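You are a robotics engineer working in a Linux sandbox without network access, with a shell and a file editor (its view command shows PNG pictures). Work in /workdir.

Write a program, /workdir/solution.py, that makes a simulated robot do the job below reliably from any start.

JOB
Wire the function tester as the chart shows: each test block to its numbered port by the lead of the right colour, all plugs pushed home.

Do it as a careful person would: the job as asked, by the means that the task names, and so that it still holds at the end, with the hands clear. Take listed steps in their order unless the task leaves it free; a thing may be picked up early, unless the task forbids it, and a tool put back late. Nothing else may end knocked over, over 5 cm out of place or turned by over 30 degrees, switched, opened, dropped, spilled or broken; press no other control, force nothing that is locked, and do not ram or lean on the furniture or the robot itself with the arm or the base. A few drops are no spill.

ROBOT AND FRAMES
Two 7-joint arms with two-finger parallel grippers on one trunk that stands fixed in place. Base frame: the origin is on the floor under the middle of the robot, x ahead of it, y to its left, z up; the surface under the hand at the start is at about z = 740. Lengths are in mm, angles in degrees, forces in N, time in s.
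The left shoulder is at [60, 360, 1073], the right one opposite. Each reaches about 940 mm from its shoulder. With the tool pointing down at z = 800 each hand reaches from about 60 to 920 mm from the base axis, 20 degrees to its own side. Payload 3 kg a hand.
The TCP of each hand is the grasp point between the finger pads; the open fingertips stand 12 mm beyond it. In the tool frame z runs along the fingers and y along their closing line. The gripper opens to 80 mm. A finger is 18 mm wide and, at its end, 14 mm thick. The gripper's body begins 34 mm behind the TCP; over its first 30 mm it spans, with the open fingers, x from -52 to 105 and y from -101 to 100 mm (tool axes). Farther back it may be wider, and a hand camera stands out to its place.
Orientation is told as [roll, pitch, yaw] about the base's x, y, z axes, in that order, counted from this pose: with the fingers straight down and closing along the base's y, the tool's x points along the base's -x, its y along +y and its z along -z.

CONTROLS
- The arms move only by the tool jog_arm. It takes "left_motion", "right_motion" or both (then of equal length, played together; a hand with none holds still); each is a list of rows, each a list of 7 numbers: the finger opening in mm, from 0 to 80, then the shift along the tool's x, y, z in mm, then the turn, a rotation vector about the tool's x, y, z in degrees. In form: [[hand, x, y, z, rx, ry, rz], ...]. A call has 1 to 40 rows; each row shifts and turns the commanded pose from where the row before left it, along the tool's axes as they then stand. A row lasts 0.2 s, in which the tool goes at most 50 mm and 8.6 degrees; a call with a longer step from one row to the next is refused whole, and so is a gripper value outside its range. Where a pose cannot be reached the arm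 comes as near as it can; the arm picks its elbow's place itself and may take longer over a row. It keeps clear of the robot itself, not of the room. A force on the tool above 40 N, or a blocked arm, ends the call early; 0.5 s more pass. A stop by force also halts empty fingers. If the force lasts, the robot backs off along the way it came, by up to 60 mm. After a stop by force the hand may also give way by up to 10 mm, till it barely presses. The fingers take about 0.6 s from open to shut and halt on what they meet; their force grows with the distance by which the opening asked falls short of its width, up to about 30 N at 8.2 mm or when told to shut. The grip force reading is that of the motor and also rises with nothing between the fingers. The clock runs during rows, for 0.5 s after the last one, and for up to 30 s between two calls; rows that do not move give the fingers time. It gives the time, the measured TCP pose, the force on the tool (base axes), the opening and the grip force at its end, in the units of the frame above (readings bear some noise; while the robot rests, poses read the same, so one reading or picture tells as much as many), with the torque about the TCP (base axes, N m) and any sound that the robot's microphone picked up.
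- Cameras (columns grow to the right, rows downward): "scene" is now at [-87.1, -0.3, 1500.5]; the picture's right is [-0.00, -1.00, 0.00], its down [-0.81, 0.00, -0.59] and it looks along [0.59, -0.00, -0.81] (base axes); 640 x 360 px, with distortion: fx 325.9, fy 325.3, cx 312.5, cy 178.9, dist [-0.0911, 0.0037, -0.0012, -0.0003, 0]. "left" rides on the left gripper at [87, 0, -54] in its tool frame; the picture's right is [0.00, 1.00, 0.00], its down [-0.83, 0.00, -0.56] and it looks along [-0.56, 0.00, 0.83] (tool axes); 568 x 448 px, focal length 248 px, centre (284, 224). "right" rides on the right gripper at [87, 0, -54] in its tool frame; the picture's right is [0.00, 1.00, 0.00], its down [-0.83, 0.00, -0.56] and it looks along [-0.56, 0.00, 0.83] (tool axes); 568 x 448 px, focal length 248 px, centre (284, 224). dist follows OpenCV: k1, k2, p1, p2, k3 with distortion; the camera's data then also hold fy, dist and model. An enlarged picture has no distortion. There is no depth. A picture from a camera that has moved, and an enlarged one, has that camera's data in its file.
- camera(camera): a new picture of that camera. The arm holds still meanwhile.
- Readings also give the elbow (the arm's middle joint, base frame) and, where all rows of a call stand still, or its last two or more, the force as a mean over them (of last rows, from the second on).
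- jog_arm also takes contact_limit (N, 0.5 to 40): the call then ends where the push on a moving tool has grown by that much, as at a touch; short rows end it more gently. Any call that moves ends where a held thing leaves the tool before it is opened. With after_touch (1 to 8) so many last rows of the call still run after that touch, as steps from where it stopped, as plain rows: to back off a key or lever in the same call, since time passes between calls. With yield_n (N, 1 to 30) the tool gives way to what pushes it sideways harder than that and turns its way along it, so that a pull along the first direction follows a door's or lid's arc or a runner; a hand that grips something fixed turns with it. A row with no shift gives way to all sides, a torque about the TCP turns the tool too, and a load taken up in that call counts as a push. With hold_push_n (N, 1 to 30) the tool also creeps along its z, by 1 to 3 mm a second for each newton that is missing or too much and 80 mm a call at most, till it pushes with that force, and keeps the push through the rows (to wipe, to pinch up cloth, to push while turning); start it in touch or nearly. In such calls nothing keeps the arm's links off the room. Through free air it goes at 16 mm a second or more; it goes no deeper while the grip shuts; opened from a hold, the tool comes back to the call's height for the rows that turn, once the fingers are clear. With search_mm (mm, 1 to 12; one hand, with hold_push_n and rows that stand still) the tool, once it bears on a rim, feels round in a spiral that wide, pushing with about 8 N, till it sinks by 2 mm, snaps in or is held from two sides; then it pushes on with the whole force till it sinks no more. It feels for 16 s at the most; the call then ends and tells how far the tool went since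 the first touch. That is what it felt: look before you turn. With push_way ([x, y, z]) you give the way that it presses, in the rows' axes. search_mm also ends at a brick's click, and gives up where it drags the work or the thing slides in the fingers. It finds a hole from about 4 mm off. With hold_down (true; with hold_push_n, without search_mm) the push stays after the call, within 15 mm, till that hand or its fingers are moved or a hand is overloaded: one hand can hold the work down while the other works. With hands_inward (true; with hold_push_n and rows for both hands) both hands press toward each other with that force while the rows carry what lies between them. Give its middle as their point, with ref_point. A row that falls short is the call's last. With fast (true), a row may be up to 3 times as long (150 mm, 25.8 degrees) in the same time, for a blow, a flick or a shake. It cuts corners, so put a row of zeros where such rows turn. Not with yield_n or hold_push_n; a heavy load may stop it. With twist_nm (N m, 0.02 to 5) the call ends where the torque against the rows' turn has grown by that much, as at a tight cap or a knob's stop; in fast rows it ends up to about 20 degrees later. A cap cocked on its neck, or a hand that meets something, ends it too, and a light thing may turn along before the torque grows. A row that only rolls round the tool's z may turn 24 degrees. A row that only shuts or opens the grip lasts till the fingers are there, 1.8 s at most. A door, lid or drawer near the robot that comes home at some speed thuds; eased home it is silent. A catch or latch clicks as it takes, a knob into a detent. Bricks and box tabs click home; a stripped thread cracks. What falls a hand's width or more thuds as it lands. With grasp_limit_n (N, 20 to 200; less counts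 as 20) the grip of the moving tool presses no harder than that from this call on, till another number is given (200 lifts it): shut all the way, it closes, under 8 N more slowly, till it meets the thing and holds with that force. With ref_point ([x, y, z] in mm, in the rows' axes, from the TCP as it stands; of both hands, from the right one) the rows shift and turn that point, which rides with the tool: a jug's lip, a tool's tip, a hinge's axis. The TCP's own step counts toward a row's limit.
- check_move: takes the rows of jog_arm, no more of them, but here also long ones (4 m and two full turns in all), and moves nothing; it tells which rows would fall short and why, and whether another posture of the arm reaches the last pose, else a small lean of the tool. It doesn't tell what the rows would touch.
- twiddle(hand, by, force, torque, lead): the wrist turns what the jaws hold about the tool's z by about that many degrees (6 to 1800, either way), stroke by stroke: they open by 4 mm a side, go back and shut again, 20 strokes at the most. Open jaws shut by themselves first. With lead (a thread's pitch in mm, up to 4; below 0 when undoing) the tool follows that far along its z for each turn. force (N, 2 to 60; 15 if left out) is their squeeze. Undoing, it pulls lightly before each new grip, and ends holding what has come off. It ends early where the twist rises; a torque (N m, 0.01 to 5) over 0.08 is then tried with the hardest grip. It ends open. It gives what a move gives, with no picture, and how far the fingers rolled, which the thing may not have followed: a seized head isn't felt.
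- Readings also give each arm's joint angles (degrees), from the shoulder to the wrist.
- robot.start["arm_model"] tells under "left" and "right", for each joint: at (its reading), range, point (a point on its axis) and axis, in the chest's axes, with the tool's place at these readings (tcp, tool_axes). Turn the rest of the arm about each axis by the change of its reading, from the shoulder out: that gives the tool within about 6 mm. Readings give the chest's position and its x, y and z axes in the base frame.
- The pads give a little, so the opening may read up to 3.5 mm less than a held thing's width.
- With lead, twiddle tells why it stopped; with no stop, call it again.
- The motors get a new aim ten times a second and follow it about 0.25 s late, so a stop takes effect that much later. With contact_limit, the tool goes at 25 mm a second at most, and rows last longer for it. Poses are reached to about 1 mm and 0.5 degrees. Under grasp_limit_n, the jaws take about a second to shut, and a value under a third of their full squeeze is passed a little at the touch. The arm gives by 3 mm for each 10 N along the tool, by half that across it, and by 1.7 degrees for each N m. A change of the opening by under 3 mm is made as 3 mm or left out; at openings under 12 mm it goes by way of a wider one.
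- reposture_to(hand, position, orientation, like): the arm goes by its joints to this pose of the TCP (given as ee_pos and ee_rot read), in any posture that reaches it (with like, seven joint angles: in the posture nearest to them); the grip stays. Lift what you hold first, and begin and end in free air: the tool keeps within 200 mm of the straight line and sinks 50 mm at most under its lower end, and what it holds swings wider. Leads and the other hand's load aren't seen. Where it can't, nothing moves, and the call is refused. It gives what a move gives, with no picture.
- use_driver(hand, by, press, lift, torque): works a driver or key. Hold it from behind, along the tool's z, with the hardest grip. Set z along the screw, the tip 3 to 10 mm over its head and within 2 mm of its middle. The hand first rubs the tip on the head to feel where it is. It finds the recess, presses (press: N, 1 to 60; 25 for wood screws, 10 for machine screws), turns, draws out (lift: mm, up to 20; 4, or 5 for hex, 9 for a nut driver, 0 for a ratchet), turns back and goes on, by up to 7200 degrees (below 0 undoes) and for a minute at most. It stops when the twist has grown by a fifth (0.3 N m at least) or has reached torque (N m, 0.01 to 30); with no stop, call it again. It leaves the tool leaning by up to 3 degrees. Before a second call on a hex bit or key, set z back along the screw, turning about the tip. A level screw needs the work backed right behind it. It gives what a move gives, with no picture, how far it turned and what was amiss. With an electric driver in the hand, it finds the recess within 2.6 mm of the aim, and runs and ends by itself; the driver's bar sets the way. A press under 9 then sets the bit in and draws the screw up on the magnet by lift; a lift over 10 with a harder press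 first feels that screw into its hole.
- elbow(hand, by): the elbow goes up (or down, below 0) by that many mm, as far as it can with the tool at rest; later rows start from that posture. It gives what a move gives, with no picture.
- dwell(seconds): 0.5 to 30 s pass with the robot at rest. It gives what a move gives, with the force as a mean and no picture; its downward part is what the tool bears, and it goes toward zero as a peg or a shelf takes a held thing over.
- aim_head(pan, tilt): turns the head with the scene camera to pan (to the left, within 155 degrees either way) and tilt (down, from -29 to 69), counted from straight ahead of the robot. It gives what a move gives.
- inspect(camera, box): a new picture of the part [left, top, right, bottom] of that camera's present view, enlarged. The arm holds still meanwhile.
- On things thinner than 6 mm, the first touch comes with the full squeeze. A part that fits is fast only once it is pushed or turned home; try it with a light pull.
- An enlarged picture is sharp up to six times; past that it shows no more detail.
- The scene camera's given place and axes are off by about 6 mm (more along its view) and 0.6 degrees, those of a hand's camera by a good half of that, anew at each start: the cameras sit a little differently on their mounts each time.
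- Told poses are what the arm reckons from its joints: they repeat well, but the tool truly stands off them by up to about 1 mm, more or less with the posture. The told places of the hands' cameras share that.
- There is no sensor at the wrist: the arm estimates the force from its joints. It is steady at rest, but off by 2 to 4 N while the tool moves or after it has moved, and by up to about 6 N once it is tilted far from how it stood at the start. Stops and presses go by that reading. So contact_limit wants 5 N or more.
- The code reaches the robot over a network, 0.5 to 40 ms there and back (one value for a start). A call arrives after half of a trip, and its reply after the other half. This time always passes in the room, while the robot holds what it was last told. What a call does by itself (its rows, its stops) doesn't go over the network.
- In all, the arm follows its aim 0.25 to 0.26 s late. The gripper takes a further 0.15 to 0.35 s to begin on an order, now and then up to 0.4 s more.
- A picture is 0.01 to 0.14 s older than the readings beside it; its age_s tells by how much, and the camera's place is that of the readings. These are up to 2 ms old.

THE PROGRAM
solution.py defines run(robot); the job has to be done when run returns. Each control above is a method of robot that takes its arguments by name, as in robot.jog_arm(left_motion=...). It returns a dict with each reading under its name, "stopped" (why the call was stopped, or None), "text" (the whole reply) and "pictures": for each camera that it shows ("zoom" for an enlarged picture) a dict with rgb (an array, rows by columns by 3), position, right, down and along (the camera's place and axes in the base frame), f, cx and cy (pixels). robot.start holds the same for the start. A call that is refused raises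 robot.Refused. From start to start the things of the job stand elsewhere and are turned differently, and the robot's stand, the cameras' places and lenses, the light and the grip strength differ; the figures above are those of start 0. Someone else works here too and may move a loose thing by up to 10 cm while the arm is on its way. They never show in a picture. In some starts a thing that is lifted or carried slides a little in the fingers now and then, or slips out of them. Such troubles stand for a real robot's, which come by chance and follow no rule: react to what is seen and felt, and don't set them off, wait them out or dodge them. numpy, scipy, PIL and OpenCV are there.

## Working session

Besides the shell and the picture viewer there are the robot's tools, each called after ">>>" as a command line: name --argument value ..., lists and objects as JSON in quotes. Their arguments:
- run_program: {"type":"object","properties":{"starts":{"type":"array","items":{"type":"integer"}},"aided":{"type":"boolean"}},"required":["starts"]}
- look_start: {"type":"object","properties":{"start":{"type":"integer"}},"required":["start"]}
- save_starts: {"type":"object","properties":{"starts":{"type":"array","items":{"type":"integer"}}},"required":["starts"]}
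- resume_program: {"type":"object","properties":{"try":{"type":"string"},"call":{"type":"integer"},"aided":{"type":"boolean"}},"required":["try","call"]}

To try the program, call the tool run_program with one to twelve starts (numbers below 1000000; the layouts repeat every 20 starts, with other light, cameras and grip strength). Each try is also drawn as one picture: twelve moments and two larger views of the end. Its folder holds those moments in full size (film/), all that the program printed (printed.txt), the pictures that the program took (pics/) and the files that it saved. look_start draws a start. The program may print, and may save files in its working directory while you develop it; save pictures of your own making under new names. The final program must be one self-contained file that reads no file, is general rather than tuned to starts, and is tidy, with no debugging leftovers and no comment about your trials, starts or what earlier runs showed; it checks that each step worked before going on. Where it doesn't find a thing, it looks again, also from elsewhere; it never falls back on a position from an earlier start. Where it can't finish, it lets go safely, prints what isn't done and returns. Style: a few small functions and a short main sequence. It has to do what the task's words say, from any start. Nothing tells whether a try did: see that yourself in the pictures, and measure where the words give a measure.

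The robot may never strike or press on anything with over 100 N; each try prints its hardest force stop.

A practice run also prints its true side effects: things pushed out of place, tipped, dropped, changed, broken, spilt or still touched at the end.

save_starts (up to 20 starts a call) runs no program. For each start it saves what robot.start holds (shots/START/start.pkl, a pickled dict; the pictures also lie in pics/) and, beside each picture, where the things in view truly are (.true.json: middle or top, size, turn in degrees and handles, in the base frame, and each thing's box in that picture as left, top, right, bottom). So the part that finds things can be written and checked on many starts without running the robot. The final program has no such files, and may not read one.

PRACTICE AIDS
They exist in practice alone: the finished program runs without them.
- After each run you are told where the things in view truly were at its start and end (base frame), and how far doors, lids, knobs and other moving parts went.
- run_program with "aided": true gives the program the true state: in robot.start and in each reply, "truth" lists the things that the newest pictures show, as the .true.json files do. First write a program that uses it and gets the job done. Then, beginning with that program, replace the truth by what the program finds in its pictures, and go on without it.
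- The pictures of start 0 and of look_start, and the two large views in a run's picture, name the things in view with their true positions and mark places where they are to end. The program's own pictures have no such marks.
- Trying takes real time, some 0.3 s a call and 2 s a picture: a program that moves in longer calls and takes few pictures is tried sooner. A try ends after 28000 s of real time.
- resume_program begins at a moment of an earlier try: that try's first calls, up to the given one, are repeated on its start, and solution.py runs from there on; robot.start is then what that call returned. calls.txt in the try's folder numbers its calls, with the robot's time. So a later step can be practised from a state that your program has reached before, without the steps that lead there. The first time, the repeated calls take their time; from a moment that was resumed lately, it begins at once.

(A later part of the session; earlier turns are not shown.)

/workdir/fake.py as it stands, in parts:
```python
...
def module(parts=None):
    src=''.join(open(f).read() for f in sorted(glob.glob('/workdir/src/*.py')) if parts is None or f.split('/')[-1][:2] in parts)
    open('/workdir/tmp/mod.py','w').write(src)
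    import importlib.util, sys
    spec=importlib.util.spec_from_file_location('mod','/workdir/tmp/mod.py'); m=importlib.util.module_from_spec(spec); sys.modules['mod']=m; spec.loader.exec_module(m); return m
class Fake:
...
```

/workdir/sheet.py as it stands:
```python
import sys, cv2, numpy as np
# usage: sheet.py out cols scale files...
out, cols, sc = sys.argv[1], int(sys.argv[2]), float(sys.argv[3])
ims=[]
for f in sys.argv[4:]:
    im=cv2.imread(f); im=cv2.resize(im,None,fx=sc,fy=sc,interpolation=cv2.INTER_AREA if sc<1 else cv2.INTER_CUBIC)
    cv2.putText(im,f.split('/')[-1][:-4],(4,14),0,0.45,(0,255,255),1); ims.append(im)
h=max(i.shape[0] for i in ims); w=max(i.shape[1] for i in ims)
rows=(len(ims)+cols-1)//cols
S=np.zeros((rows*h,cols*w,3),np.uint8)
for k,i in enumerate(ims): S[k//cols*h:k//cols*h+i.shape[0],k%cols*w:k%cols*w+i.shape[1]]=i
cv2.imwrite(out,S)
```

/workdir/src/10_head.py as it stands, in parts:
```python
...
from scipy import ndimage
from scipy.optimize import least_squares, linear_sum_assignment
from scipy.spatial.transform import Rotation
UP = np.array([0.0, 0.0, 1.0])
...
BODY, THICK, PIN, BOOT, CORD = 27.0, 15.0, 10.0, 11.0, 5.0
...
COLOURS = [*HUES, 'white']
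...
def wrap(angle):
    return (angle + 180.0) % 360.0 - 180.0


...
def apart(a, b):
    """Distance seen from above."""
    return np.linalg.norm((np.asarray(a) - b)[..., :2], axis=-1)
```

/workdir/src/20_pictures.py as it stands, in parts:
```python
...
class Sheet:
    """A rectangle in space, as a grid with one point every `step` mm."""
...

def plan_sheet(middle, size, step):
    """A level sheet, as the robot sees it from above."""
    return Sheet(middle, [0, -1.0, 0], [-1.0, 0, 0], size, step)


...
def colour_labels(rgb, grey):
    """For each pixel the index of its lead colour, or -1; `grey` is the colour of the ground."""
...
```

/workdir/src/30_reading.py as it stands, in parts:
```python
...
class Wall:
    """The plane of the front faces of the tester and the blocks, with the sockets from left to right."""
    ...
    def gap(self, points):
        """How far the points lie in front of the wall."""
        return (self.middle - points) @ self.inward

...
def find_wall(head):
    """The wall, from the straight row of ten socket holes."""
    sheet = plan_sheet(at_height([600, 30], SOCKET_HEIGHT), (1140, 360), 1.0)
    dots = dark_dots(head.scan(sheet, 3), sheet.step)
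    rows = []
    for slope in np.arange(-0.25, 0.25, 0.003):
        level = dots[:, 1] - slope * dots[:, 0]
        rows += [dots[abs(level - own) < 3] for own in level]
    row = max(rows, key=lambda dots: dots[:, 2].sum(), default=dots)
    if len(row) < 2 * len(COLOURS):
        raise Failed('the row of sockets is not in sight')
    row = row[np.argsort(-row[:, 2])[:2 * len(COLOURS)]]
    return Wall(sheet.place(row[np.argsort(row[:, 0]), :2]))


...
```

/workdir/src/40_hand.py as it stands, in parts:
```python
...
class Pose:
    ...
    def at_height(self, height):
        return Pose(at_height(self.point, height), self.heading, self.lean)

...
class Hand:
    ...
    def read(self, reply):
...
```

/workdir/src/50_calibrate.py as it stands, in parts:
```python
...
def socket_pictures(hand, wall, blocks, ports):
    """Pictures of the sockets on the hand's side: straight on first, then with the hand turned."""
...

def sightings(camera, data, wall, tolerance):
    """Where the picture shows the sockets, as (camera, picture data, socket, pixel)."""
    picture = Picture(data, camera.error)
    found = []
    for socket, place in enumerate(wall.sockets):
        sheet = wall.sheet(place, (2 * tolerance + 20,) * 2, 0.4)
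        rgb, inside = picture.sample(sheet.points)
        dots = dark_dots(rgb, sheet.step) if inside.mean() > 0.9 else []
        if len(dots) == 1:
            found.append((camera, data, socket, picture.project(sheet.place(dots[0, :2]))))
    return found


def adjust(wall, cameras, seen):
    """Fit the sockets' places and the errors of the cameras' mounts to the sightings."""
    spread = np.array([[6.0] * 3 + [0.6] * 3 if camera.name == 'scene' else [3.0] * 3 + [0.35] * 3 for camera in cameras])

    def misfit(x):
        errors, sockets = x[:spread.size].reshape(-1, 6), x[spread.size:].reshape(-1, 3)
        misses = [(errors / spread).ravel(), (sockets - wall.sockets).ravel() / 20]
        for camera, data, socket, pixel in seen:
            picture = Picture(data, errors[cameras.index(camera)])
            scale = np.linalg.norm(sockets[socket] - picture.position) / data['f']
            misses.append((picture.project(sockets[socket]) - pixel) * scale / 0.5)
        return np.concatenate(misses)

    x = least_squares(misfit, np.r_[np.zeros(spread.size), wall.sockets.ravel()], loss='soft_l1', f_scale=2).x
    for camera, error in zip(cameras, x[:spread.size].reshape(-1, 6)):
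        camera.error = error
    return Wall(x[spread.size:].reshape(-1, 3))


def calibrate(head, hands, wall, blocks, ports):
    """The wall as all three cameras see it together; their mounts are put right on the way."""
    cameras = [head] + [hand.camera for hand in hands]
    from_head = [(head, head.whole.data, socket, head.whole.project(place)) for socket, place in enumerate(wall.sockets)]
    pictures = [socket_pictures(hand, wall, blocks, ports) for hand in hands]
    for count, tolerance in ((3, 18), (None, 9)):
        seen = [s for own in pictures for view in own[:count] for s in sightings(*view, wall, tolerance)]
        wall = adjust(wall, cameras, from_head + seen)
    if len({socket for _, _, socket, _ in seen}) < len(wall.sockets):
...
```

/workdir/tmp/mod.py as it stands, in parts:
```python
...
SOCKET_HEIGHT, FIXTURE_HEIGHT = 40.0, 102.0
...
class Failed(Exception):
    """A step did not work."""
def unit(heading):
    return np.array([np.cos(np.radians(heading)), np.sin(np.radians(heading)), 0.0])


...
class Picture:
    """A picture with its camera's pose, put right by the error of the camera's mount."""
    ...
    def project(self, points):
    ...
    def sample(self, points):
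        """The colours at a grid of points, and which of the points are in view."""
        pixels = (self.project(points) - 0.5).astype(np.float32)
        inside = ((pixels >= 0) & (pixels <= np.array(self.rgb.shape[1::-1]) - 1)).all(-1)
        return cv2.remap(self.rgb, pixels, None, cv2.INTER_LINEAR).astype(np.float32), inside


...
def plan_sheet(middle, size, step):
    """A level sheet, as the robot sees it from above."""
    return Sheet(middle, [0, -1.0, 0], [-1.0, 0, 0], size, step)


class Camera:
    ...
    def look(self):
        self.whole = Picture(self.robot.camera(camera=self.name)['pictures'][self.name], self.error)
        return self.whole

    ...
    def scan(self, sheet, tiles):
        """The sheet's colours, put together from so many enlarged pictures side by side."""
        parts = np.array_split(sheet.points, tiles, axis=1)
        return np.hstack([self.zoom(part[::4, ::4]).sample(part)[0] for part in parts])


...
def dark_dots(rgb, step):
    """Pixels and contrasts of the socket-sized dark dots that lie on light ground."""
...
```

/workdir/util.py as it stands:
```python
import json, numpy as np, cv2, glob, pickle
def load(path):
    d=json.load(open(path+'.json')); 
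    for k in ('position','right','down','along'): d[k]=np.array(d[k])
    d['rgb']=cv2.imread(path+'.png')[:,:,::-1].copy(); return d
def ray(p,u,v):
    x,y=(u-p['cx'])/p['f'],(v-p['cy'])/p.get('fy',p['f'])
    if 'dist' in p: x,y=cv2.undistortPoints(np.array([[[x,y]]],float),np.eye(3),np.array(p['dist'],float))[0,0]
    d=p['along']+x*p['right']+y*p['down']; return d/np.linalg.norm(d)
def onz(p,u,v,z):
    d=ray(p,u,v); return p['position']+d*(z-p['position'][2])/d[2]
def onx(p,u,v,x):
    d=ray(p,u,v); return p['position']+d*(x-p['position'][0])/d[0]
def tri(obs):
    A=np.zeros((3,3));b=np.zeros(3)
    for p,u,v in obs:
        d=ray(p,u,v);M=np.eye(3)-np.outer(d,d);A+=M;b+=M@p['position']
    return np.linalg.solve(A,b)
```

```bash
cd /workdir && python3 - <<'E'
import re
s=open('src/50_calibrate.py').read()
a=s.index('def sightings'); 
s=s[:a]+'''def sightings(camera, data, wall, tolerance):
    """Where the picture shows the sockets, as (camera, picture data, socket, pixel)."""
    picture = Picture(data, camera.error)
    found = []
    for socket, place in enumerate(wall.sockets):
        sheet = wall.sheet(place, (2 * tolerance + 16,) * 2, 0.4)
        rgb, inside = picture.sample(sheet.points)
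        dots = dark_dots(rgb, sheet.step) if inside.mean() > 0.9 else []
        if len(dots):
            lowest = dots[dots[:, 1].argmax(), :2]
            found.append((camera, data, socket, picture.project(sheet.place(lowest))))
    return found


def adjust(wall, cameras, seen):
    """Fit a straight, level row of sockets and the errors of the cameras' mounts to the sightings."""
    spread = np.array([[6.0] * 3 + [0.6] * 3 if camera.name == 'scene' else [3.0] * 3 + [0.35] * 3 for camera in cameras])

    def unpack(x):
        shift, slant, rise, along = *x[spread.size:spread.size + 3], x[spread.size + 3:]
        across = (wall.sockets - wall.middle) @ wall.right + along
        middle = at_height(wall.middle + shift * wall.inward, SOCKET_HEIGHT + rise)
        return x[:spread.size].reshape(-1, 6) * spread, middle + np.outer(across, unit(wall.heading - 90 + slant))

    def misfit(x):
        errors, sockets = unpack(x)
        misses = [x[:spread.size], [x[spread.size + 2] / 0.7], x[spread.size:] / 30]
        for camera, data, socket, pixel in seen:
            picture = Picture(data, errors[cameras.index(camera)])
            miss = (picture.project(sockets[socket]) - pixel) * np.linalg.norm(sockets[socket] - picture.position) / data['f']
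            misses.append(miss / 0.6 / (1 + miss @ miss / 4) ** 0.4)
        return np.concatenate(misses)

    errors, sockets = unpack(least_squares(misfit, np.zeros(spread.size + 3 + len(wall.sockets))).x)
    for camera, error in zip(cameras, errors):
        camera.error = error
    return Wall(sockets)


def calibrate(head, hands, wall, blocks, ports):
    """The wall as all three cameras see it together; their mounts are put right on the way."""
    cameras = [head] + [hand.camera for hand in hands]
    from_head = [(head, head.whole.data, socket, head.whole.project(place)) for socket, place in enumerate(wall.sockets)]
    pictures = [socket_pictures(hand, wall, blocks, ports) for hand in hands]
    for count, tolerance in ((3, 22), (None, 8), (None, 3)):
        seen = [s for own in pictures for view in own[:count] for s in sightings(*view, wall, tolerance)]
        wall = adjust(wall, cameras, from_head + seen)
    if min(sum(s[0] is hand.camera for s in seen) for hand in hands) < len(wall.sockets):
        raise Failed('the hands do not see the sockets')
    return wall
'''
open('src/50_calibrate.py','w').write(s)
E
cat > t_cal.py <<'E'
import sys, glob, numpy as np, types, time
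from fake import module
from util import load
m=module(['10','20','30','40','50']); np.set_printoptions(precision=1,suppress=True,linewidth=200)
class Replay:
    def __init__(s,d): s.f=[f[:-4] for f in sorted(glob.glob(d+'/pics/*.png')) if '/000_' not in f]
    def nxt(s,k):
        f=[x for x in s.f if x.endswith(k)][0]; s.f.remove(f); return {'pictures':{k:load(f)}}
    def camera(s,camera): return s.nxt(camera)
    def inspect(s,camera,box): return s.nxt('zoom')
for d in sys.argv[1:]:
    r=Replay(d); head=m.Camera(r,'scene'); head.look(); wall=m.find_wall(head)
    hands=[types.SimpleNamespace(camera=m.Camera(r,s)) for s in m.SIDES]
    m.socket_pictures=lambda h,*a:[(h.camera,h.camera.look().data) for _ in range(6)]
    oa=m.adjust
    def adj(wall,cameras,seen):
        w=oa(wall,cameras,seen)
        res=np.array([np.linalg.norm(m.Picture(d,c.error).project(w.sockets[s])-p) for c,d,s,p in seen]); print(len(seen),np.sort(res)[[len(res)//2,-5,-4,-3,-2,-1]]); return w
    m.adjust=adj; t=time.time()
    w=m.calibrate(head,hands,wall,0,0); m.adjust=oa
    print(d,round(time.time()-t,1),round(w.heading,2),w.sockets.T,head.error,[h.camera.error for h in hands],sep='\n')
E
python3 t_cal.py runs/011_start*
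```

```text
36 [0.2 0.5 0.5 0.5 0.5 0.6]
71 [0.3 1.  1.  1.  1.  1.1]
72 [0.3 1.  1.  1.  1.  1.2]
runs/011_start0
1.8
0.05
[[ 520.5  520.6  520.7  520.8  520.8  520.9  520.9  521.   521.1  521.2]
 [ 404.5  309.5  214.9  109.6   64.6   19.7  -25.2  -70.1 -195.  -309.9]
 [ 779.2  779.2  779.2  779.2  779.2  779.2  779.2  779.2  779.2  779.2]]
[ 0.5  1.4  3.1 -0.2  0.3  0.1]
[array([ 2.6,  0.9, -4.5, -0. ,  0.4, -0. ]), array([ 0.1, -1.7,  4.6,  0. ,  0.2, -0.1])]
36 [0.4 0.8 1.  1.  1.  1.1]
74 [0.6 1.3 1.4 1.5 1.8 1.9]
76 [0.6 1.4 1.4 1.6 1.9 2. ]
runs/011_start10
2.6
0.19
[[ 570.1  570.4  570.7  571.   571.2  571.3  571.4  571.6  572.   572.4]
 [ 404.   309.   214.2  109.3   64.2   19.3  -25.6  -70.3 -195.1 -309.5]
 [ 779.2  779.2  779.2  779.2  779.2  779.2  779.2  779.2  779.2  779.2]]
[ 3.5 -0.3  3.6  0.1 -0.1 -0.6]
[array([-0.8,  2.8, -1.4, -0.1,  0.3, -0.2]), array([-1.5, -0.6, -4.6, -0.4,  0.2, -0.5])]
36 [ 0.1  0.3  0.5  0.5 54.6 55.2]
72 [0.3 0.6 0.6 0.7 0.7 0.8]
76 [0.2 0.6 0.7 0.7 0.8 1. ]
runs/011_start15
2.0
0.11
[[ 522.   522.1  522.3  522.5  522.6  522.7  522.7  522.8  523.1  523.3]
 [ 454.   359.1  264.3  159.3  114.3   69.3   24.3  -20.7 -145.9 -261.3]
 [ 779.9  779.9  779.9  779.9  779.9  779.9  779.9  779.9  779.9  779.9]]
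[ 5.2 -2.1  0.1  0.3  0.5  0.5]
[array([ 2.5,  0.4,  3.4, -0.1, -0.2,  0.3]), array([ 0.6, -0.4, -1.9, -0.2,  0.3,  0.1])]
35 [ 0.1  0.3  0.3  0.3 53.  53. ]
65 [0.2 0.5 0.6 0.7 0.8 0.9]
78 [0.4 1.1 1.1 1.2 1.3 1.6]
runs/011_start3
2.2
-0.12
[[ 523.1  522.9  522.7  522.5  522.4  522.3  522.2  522.1  521.9  521.6]
 [ 403.1  307.9  213.1  108.3   63.3   18.4  -26.5  -71.4 -196.2 -310.8]
 [ 778.9  778.9  778.9  778.9  778.9  778.9  778.9  778.9  778.9  778.9]]
[ 0.4 -2.9  4.5  0.5  0.1  0.3]
[array([-1.7, -0.1, -7.6,  0. ,  0.2, -0.2]), array([-0. , -3.7, -3.1,  0.2, -0. ,  0.1])]
```

```bash
cd /workdir && cat > t_plan.py <<'E'
import numpy as np, cv2, pickle
from fake import module, Fake
m=module(['10','20','30','40','50'])
for n in range(20):
    r=Fake(n); head=m.Camera(r,'scene'); head.look(); wall=m.find_wall(head)
    sheet=m.plan_sheet(m.at_height([wall.middle[0]-150,0],7.5),(1360,400),1.0)
    rgb=head.scan(sheet,4)
    cv2.imwrite(f'tmp/plan{n:02d}.png',rgb[:,:,::-1])
E
python3 t_plan.py; python3 sheet.py tmp/a.png 2 0.7 tmp/plan0?.png;  python3 sheet.py tmp/b.png 2 0.7 tmp/plan1?.png
```

```text
[ WARN:0@0.598] global loadsave.cpp:1063 imwrite_ Unsupported depth image for selected encoder is fallbacked to CV_8U.
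```

View /workdir/tmp/a.png

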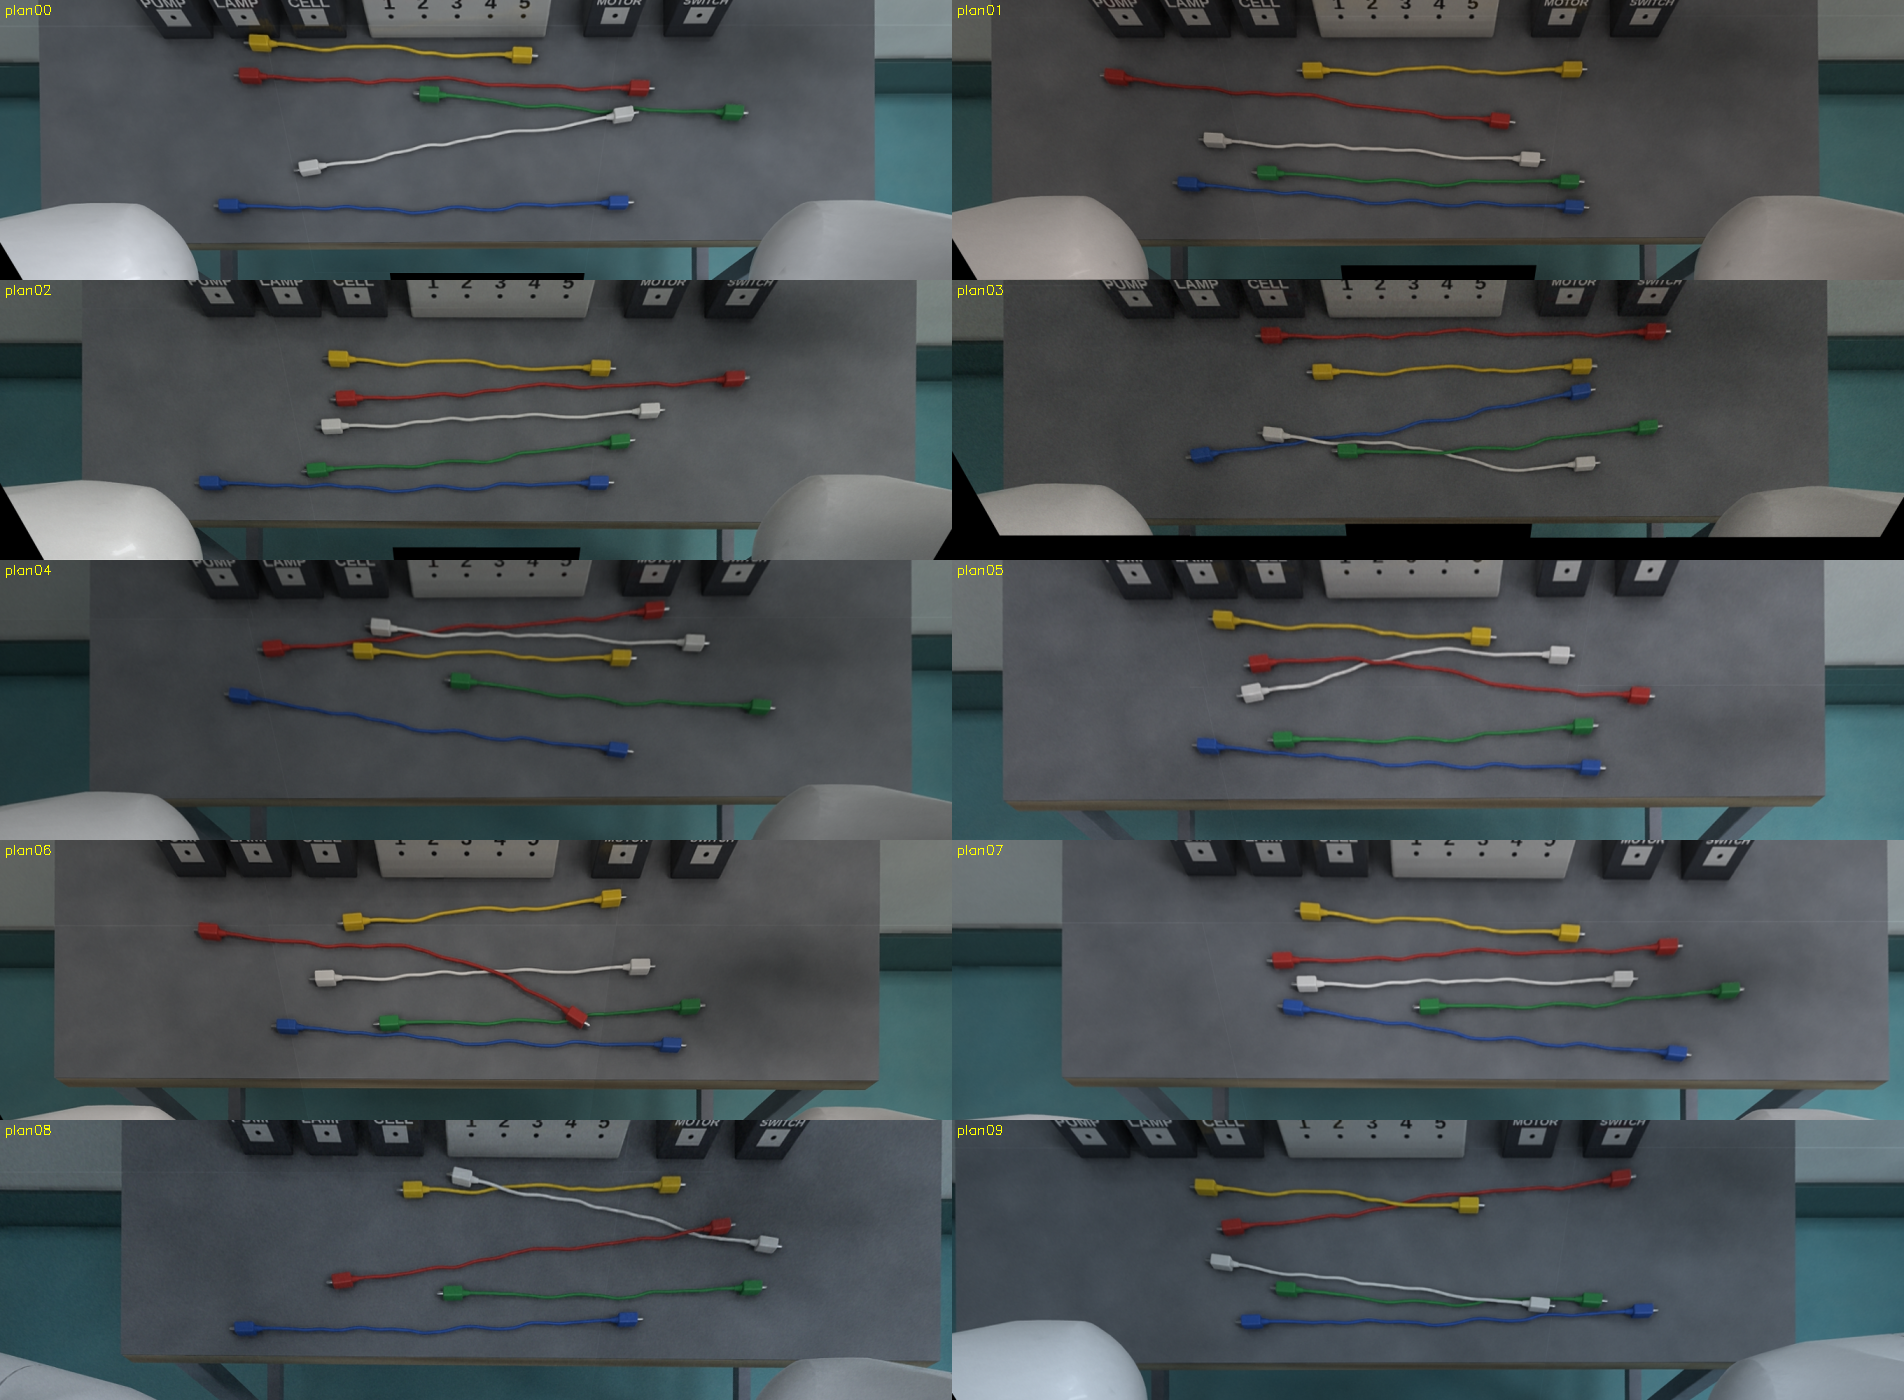

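View /workdir/tmp/b.png

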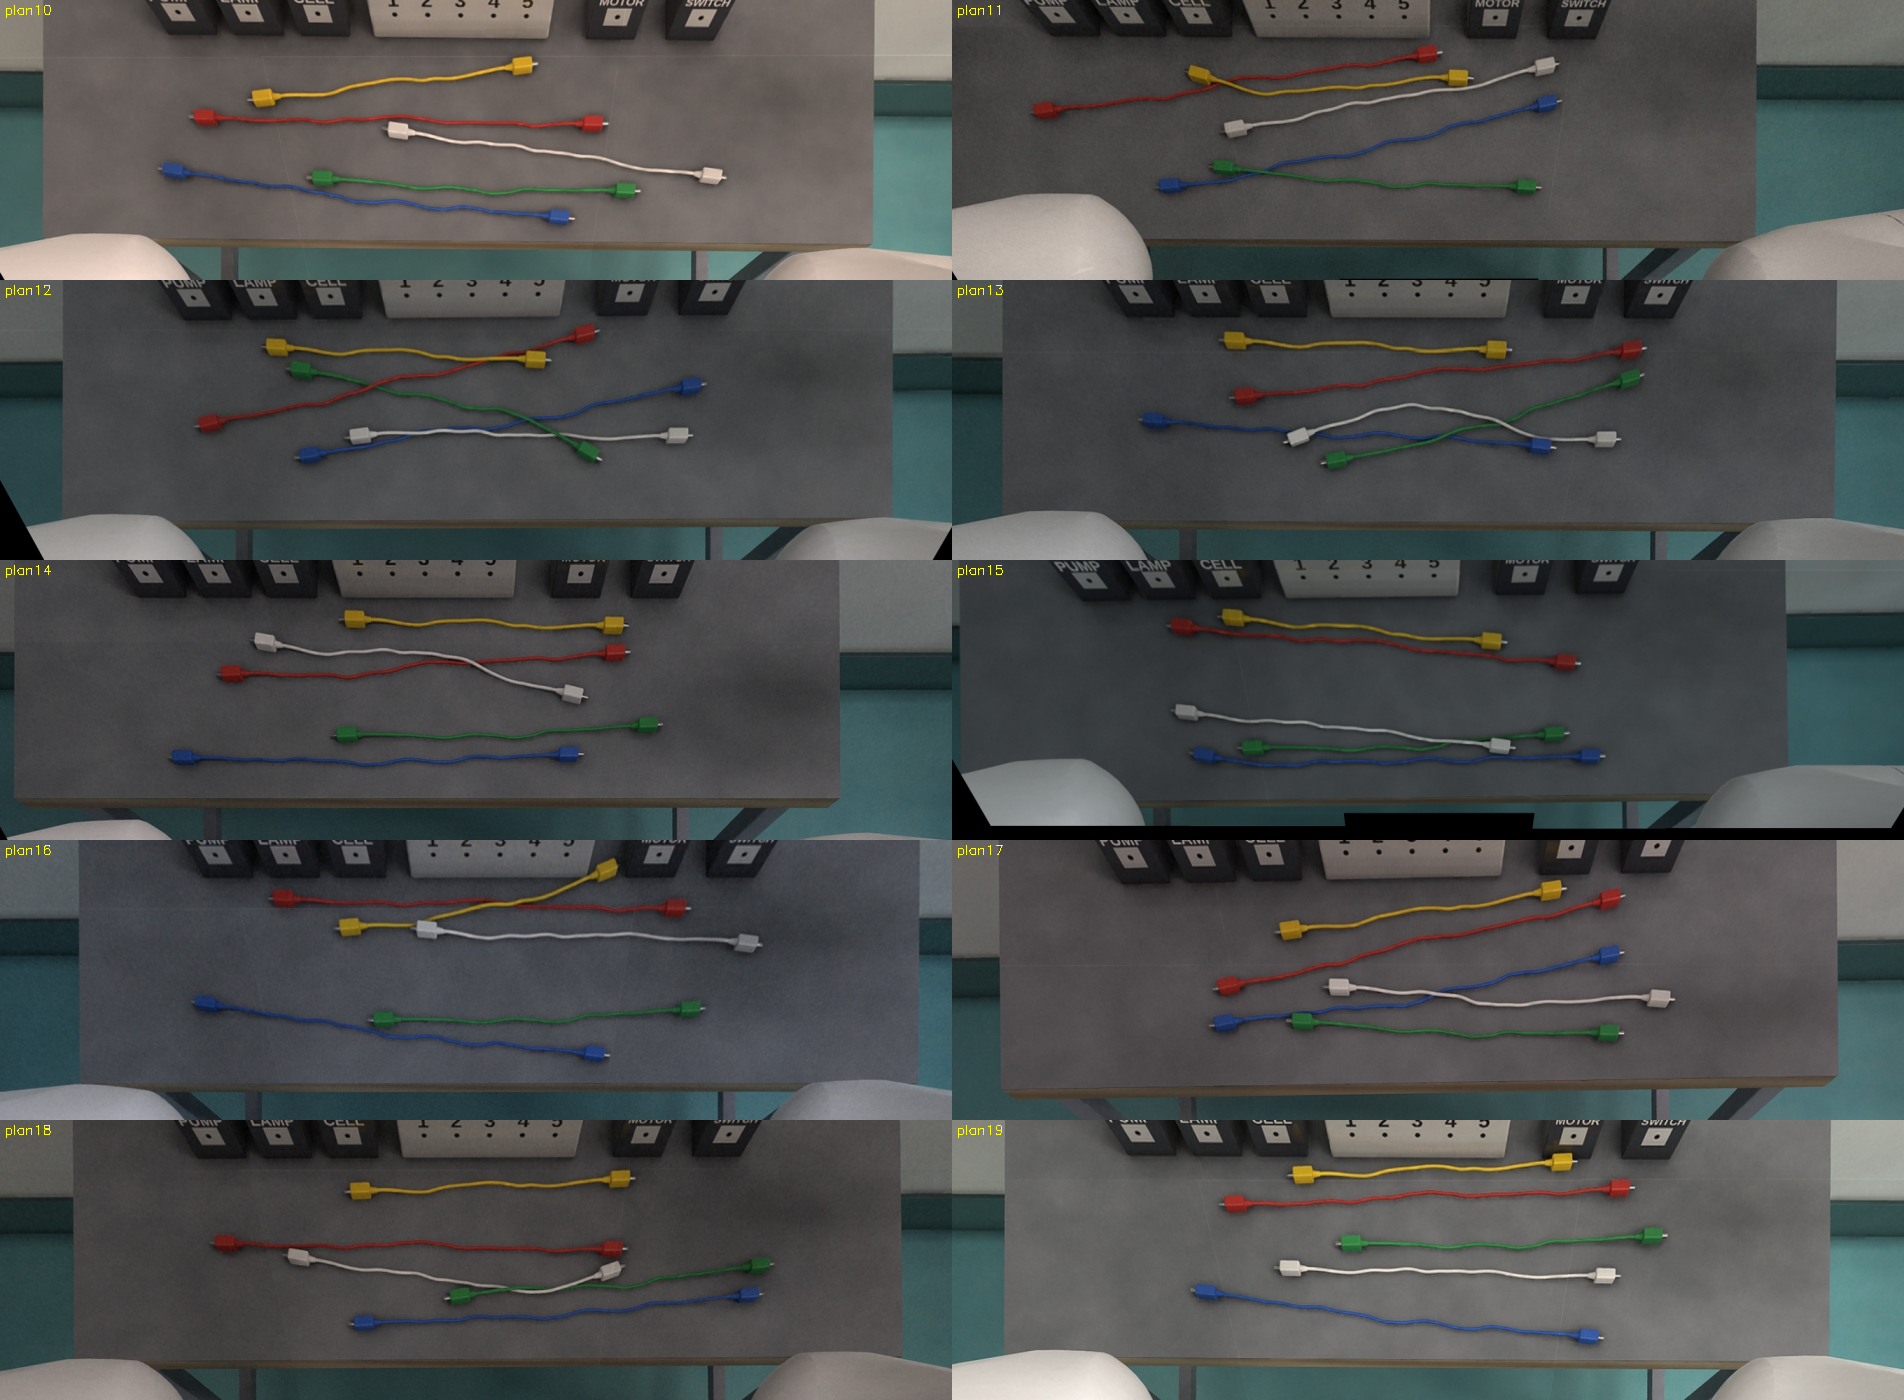

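```bash
cd /workdir && cat > src/60_map.py <<'E'
# ---------------------------------------------------------------- what lies on the table

@dataclass
class Plug:
    """A plug lying on the table: the middle of its body and the heading of its pin."""
    colour: str
    point: np.ndarray
    heading: float


class Map:
    """The leads on a level sheet with 1 mm pixels, as seen from `eye`."""

    def __init__(self, sheet, rgb, valid, eye, wall):
        self.sheet, self.valid, self.eye = sheet, valid, eye
        rgb = cv2.GaussianBlur(rgb, (0, 0), 0.7) + 2
        small = cv2.resize(rgb, None, fx=0.25, fy=0.25, interpolation=cv2.INTER_AREA)
        ground = cv2.resize(cv2.medianBlur(np.uint8(small.clip(1, 255)), 17), rgb.shape[1::-1])
        self.labels = colour_labels(rgb, ground)
        light = ((rgb / ground).min(-1) > 1.22) & (wall.gap(sheet.points) > 7)
        self.labels[(self.labels < 0) & light] = COLOURS.index('white')
        self.labels[~valid] = -1
        for index in range(len(COLOURS)):
            parts, _ = ndimage.label(self.labels == index)
            self.labels[(parts > 0) & (np.bincount(parts.ravel())[parts] < 25)] = -1

    def at(self, image, points):
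        u, v = np.moveaxis(self.sheet.pixel(points), -1, 0)
        return ndimage.map_coordinates(image, [v, u], order=1, mode='nearest')

    def own(self, colour):
        return self.labels == COLOURS.index(colour)

    def evidence(self, colour):
        """1 where the lead shows, -1 on the bare table, and between them where it may be covered."""
        return np.where(self.own(colour), 1.0, np.where((self.labels < 0) & self.valid, -1.0, -0.1))

    def likeness(self, evidence, point, heading):
        """How well the outline of a plug with its boot covers the lead's colour (1 at best)."""
        ahead, aside = unit(heading), unit(heading + 90)
        body = [point + a * BODY / 2 * ahead + b * THICK / 2 * aside + c * THICK / 2 * UP
                for a in (-1, 1) for b in (-1, 1) for c in (-1, 1)]
        boot = [point - a * ahead + b * w * aside for a, w in ((BODY / 2, 4), (BODY / 2 + BOOT + 8, 2)) for b in (-1, 1)]
        u, v = np.round(self.sheet.pixel(point)).astype(int)
        outline = np.zeros((81, 81), np.uint8)
        for corners in (np.array(body), np.array(boot)):
            flat = self.eye + (corners - self.eye) * (self.eye[2] - point[2]) / (self.eye[2] - corners[:, 2:])
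            pixels = np.int32(16 * (self.sheet.pixel(flat) - [u - 40, v - 40]))
            cv2.fillConvexPoly(outline, cv2.convexHull(pixels), 255, cv2.LINE_AA, 4)
        return (cv2.getRectSubPix(evidence, (81, 81), (int(u), int(v))) * outline).sum() / outline.sum()

    def plugs(self, colour):
        """The loose plugs of that colour, the clearest first."""
        evidence = self.evidence(colour).astype(np.float32)
        density = cv2.GaussianBlur(np.float32(self.own(colour)), (0, 0), 6)
        peaks = np.argwhere((density > 0.5) & (density == ndimage.maximum_filter(density, 21)))
        fits = []
        for start in self.sheet.place(peaks[:, ::-1]):
            def misfit(x):
                return -self.likeness(evidence, start + [x[0], x[1], 0], x[2])
            x = np.array(min(([0.0, 0.0, heading] for heading in range(0, 360, 10)), key=misfit))
            simplex = x + np.vstack([np.zeros(3), np.diag([2, 2, 8])])
            fit = minimize(misfit, x, method='Nelder-Mead', options={'initial_simplex': simplex, 'xatol': 0.2})
            fits.append((fit.fun, Plug(colour, start + [*fit.x[:2], 0], wrap(fit.x[2]))))
        found = []
        for misfit, plug in sorted(fits, key=lambda fit: fit[0]):
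            if misfit < -0.3 and all(apart(plug.point, other.point) > THICK for other in found):
                found.append(plug)
                plug.score = -misfit
        return found

    def trace(self, colour, point, heading):
        """Follow a cord from that point on; its course as points 5 mm apart."""
        evidence = cv2.GaussianBlur(self.evidence(colour), (0, 0), 1.2)
        course, turns = [point], np.arange(-40, 41, 4)
        while len(course) < 130:
            ways = np.array([unit(heading + turn) for turn in turns])
            rays = self.at(evidence, course[-1] + ways[:, None] * np.arange(3, 22, 2)[:, None]).mean(1)
            best = np.argmax(rays - abs(turns) / 200)
            if rays[best] < -0.35:
                break
            heading += turns[best]
            course.append(course[-1] + 5 * ways[best])
        seen = np.flatnonzero(self.at(evidence, np.array(course)) > 0)
        return np.array(course[:seen[-1] + 1 if len(seen) else 1])


def table_top(rgb):
    """Which pixels of a plan view show the table: as far from its middle as the grey goes on."""
    height, width = rgb.shape[:2]
    middle = rgb[height // 4:3 * height // 4, width // 3:2 * width // 3]
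    tint = rgb / (rgb.sum(-1, keepdims=True) + 1) - np.median(middle / (middle.sum(-1, keepdims=True) + 1), (0, 1))
    spans = []
    for profile in (np.median(tint[:, width // 3:2 * width // 3], 1), np.median(tint[height // 3:2 * height // 3], 0)):
        grey = ndimage.minimum_filter1d(ndimage.uniform_filter1d(np.linalg.norm(profile, axis=1), 3) < 0.025, 13)
        parts = ndimage.label(grey | (np.arange(len(grey)) < height // 4) * (len(grey) == height))[0]
        spans.append(parts == parts[len(parts) // 2])
    return np.outer(*spans)


def survey(head, hands, wall):
    """The map of the table in front of the wall, from the head; the hands are parked."""
    eye = head.look().position
    sheet = plan_sheet(at_height(wall.middle - 150 * wall.inward, THICK / 2), wall.heading, (1280, 380))
    rgb = head.scan(sheet, 3)
    valid = table_top(rgb)
    rays = (sheet.points - eye) / np.linalg.norm(sheet.points - eye, axis=-1, keepdims=True)
    for hand in hands:
        for along in (-90, -30, 30):
            valid &= np.linalg.norm(np.cross(rays, hand.shoulder + [0, along * hand.sign, 0] - eye), axis=-1) > 72
    return Map(sheet, rgb, valid, eye, wall)
E
python3 - <<'E'
s=open('/workdir/src/20_pictures.py').read()
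s=s.replace('''def plan_sheet(middle, size, step):
    """A level sheet, as the robot sees it from above."""
    return Sheet(middle, [0, -1.0, 0], [-1.0, 0, 0], size, step)''','''def plan_sheet(middle, heading, size):
    """A level sheet with 1 mm pixels, seen from above with that heading at the top."""
    return Sheet(middle, unit(heading - 90), -unit(heading), size, 1.0)''')
open('/workdir/src/20_pictures.py','w').write(s)
s=open('/workdir/src/30_reading.py').read()
s=s.replace("plan_sheet(at_height([600, 30], SOCKET_HEIGHT), (1140, 360), 1.0)","plan_sheet(at_height([600, 30], SOCKET_HEIGHT), 0.0, (1140, 360))")
open('/workdir/src/30_reading.py','w').write(s)
s=open('/workdir/src/10_head.py').read()
s=s.replace("least_squares, linear_sum_assignment","least_squares, linear_sum_assignment, minimize")
open('/workdir/src/10_head.py','w').write(s)
E
cat > viz.py <<'E'
import numpy as np, cv2
PAL=np.array([[255,40,40],[255,230,0],[0,200,0],[40,90,255],[255,255,255],[70,70,70]],np.uint8)
def draw(m,M,plugs=(),traces=()):
    im=PAL[M.labels].copy(); im[~M.valid]=(30,0,30); P=lambda p:tuple(int(round(x)) for x in M.sheet.pixel(p))
    for t in traces:
        for p in t: cv2.circle(im,P(p),1,(255,0,255),-1)
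    for p in plugs:
        cv2.line(im,P(p.point),P(p.point+30*m.unit(p.heading)),(0,255,255),2); cv2.circle(im,P(p.point),3,(0,0,0),-1)
    return im[:,:,::-1].copy()
E
cat > t_map.py <<'E'
import numpy as np, cv2, pickle, types, json, time, sys
from fake import module, Fake
from viz import draw
m=module(['10','20','30','40','50','60'])
hands=[types.SimpleNamespace(shoulder=np.array([60,360.*s,1073]),sign=s) for s in (1,-1)]
for n in range(20):
    r=Fake(n); head=m.Camera(r,'scene'); head.look(); wall=m.find_wall(head)
    M=m.survey(head,hands,wall); t=time.time()
    pl=[p for c in m.COLOURS for p in M.plugs(c)]
    tr=[M.trace(p.colour,p.point-24*m.unit(p.heading),p.heading+180) for p in pl]
    print(n,len(pl),round(time.time()-t,1),[round(float(p.score),2) for p in pl],[len(t)*5 for t in tr], round(wall.gap(M.sheet.points[M.valid]).max()))
    cv2.imwrite(f'tmp/plan{n:02d}.png',draw(m,M,pl,tr[::2]))
E
python3 t_map.py; python3 sheet.py tmp/a.png 3 0.5 tmp/plan??.png
```

```text
0 5 0.2 [0.49, 0.7, 0.55, 0.64, 0.63] [180, 425, 430, 455, 450] 236
1 4 0.2 [0.75, 0.46, 0.63, 0.57] [545, 55, 445, 445] 199
2 6 0.2 [0.71, 0.69, 0.55, 0.53, 0.64, 0.57] [550, 545, 425, 425, 450, 445] 234
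3 3 0.1 [0.52, 0.65, 0.61] [145, 435, 165] 185
4 4 0.1 [0.55, 0.53, 0.66, 0.64] [420, 420, 540, 535] 282
5 3 0.1 [0.69, 0.45, 0.71] [315, 5, 140] 196
6 7 0.2 [0.74, 0.35, 0.82, 0.76, 0.54, 0.59, 0.56] [535, 540, 365, 365, 120, 445, 440] 200
7 4 0.1 [0.63, 0.45, 0.7, 0.63] [170, 130, 450, 445] 176
8 4 0.2 [0.75, 0.73, 0.5, 0.53] [540, 535, 70, 330] 190
9 7 0.2 [0.76, 0.73, 0.59, 0.52, 0.65, 0.61, 0.54] [250, 130, 430, 430, 130, 455, 450] 228
10 4 0.2 [0.45, 0.7, 0.59, 0.46] [50, 65, 445, 450] 209
11 6 0.2 [0.73, 0.54, 0.54, 0.66, 0.65, 0.63] [230, 420, 425, 545, 545, 335] 286
12 8 0.2 [0.72, 0.63, 0.59, 0.56, 0.7, 0.68, 0.64, 0.63] [385, 130, 425, 420, 545, 550, 450, 445] 286
13 7 0.2 [0.75, 0.58, 0.53, 0.71, 0.69, 0.6, 0.56] [545, 430, 425, 550, 550, 450, 450] 289
14 7 0.2 [0.72, 0.69, 0.81, 0.76, 0.55, 0.63, 0.33] [540, 540, 360, 360, 85, 445, 445] 191
15 3 0.1 [0.74, 0.54, 0.59] [215, 90, 355] 208
16 8 0.3 [0.8, 0.69, 0.84, 0.81, 0.54, 0.7, 0.75, 0.66] [550, 555, 375, 370, 80, 65, 455, 450] 197
17 10 0.3 [0.76, 0.74, 0.85, 0.74, 0.63, 0.58, 0.7, 0.7, 0.68, 0.61] [555, 550, 370, 375, 430, 430, 550, 550, 455, 455] 290
18 5 0.2 [0.58, 0.5, 0.58, 0.64, 0.41] [100, 420, 230, 445, 450] 225
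19 4 0.1 [0.65, 0.64, 0.62, 0.57] [540, 540, 445, 440] 285
```

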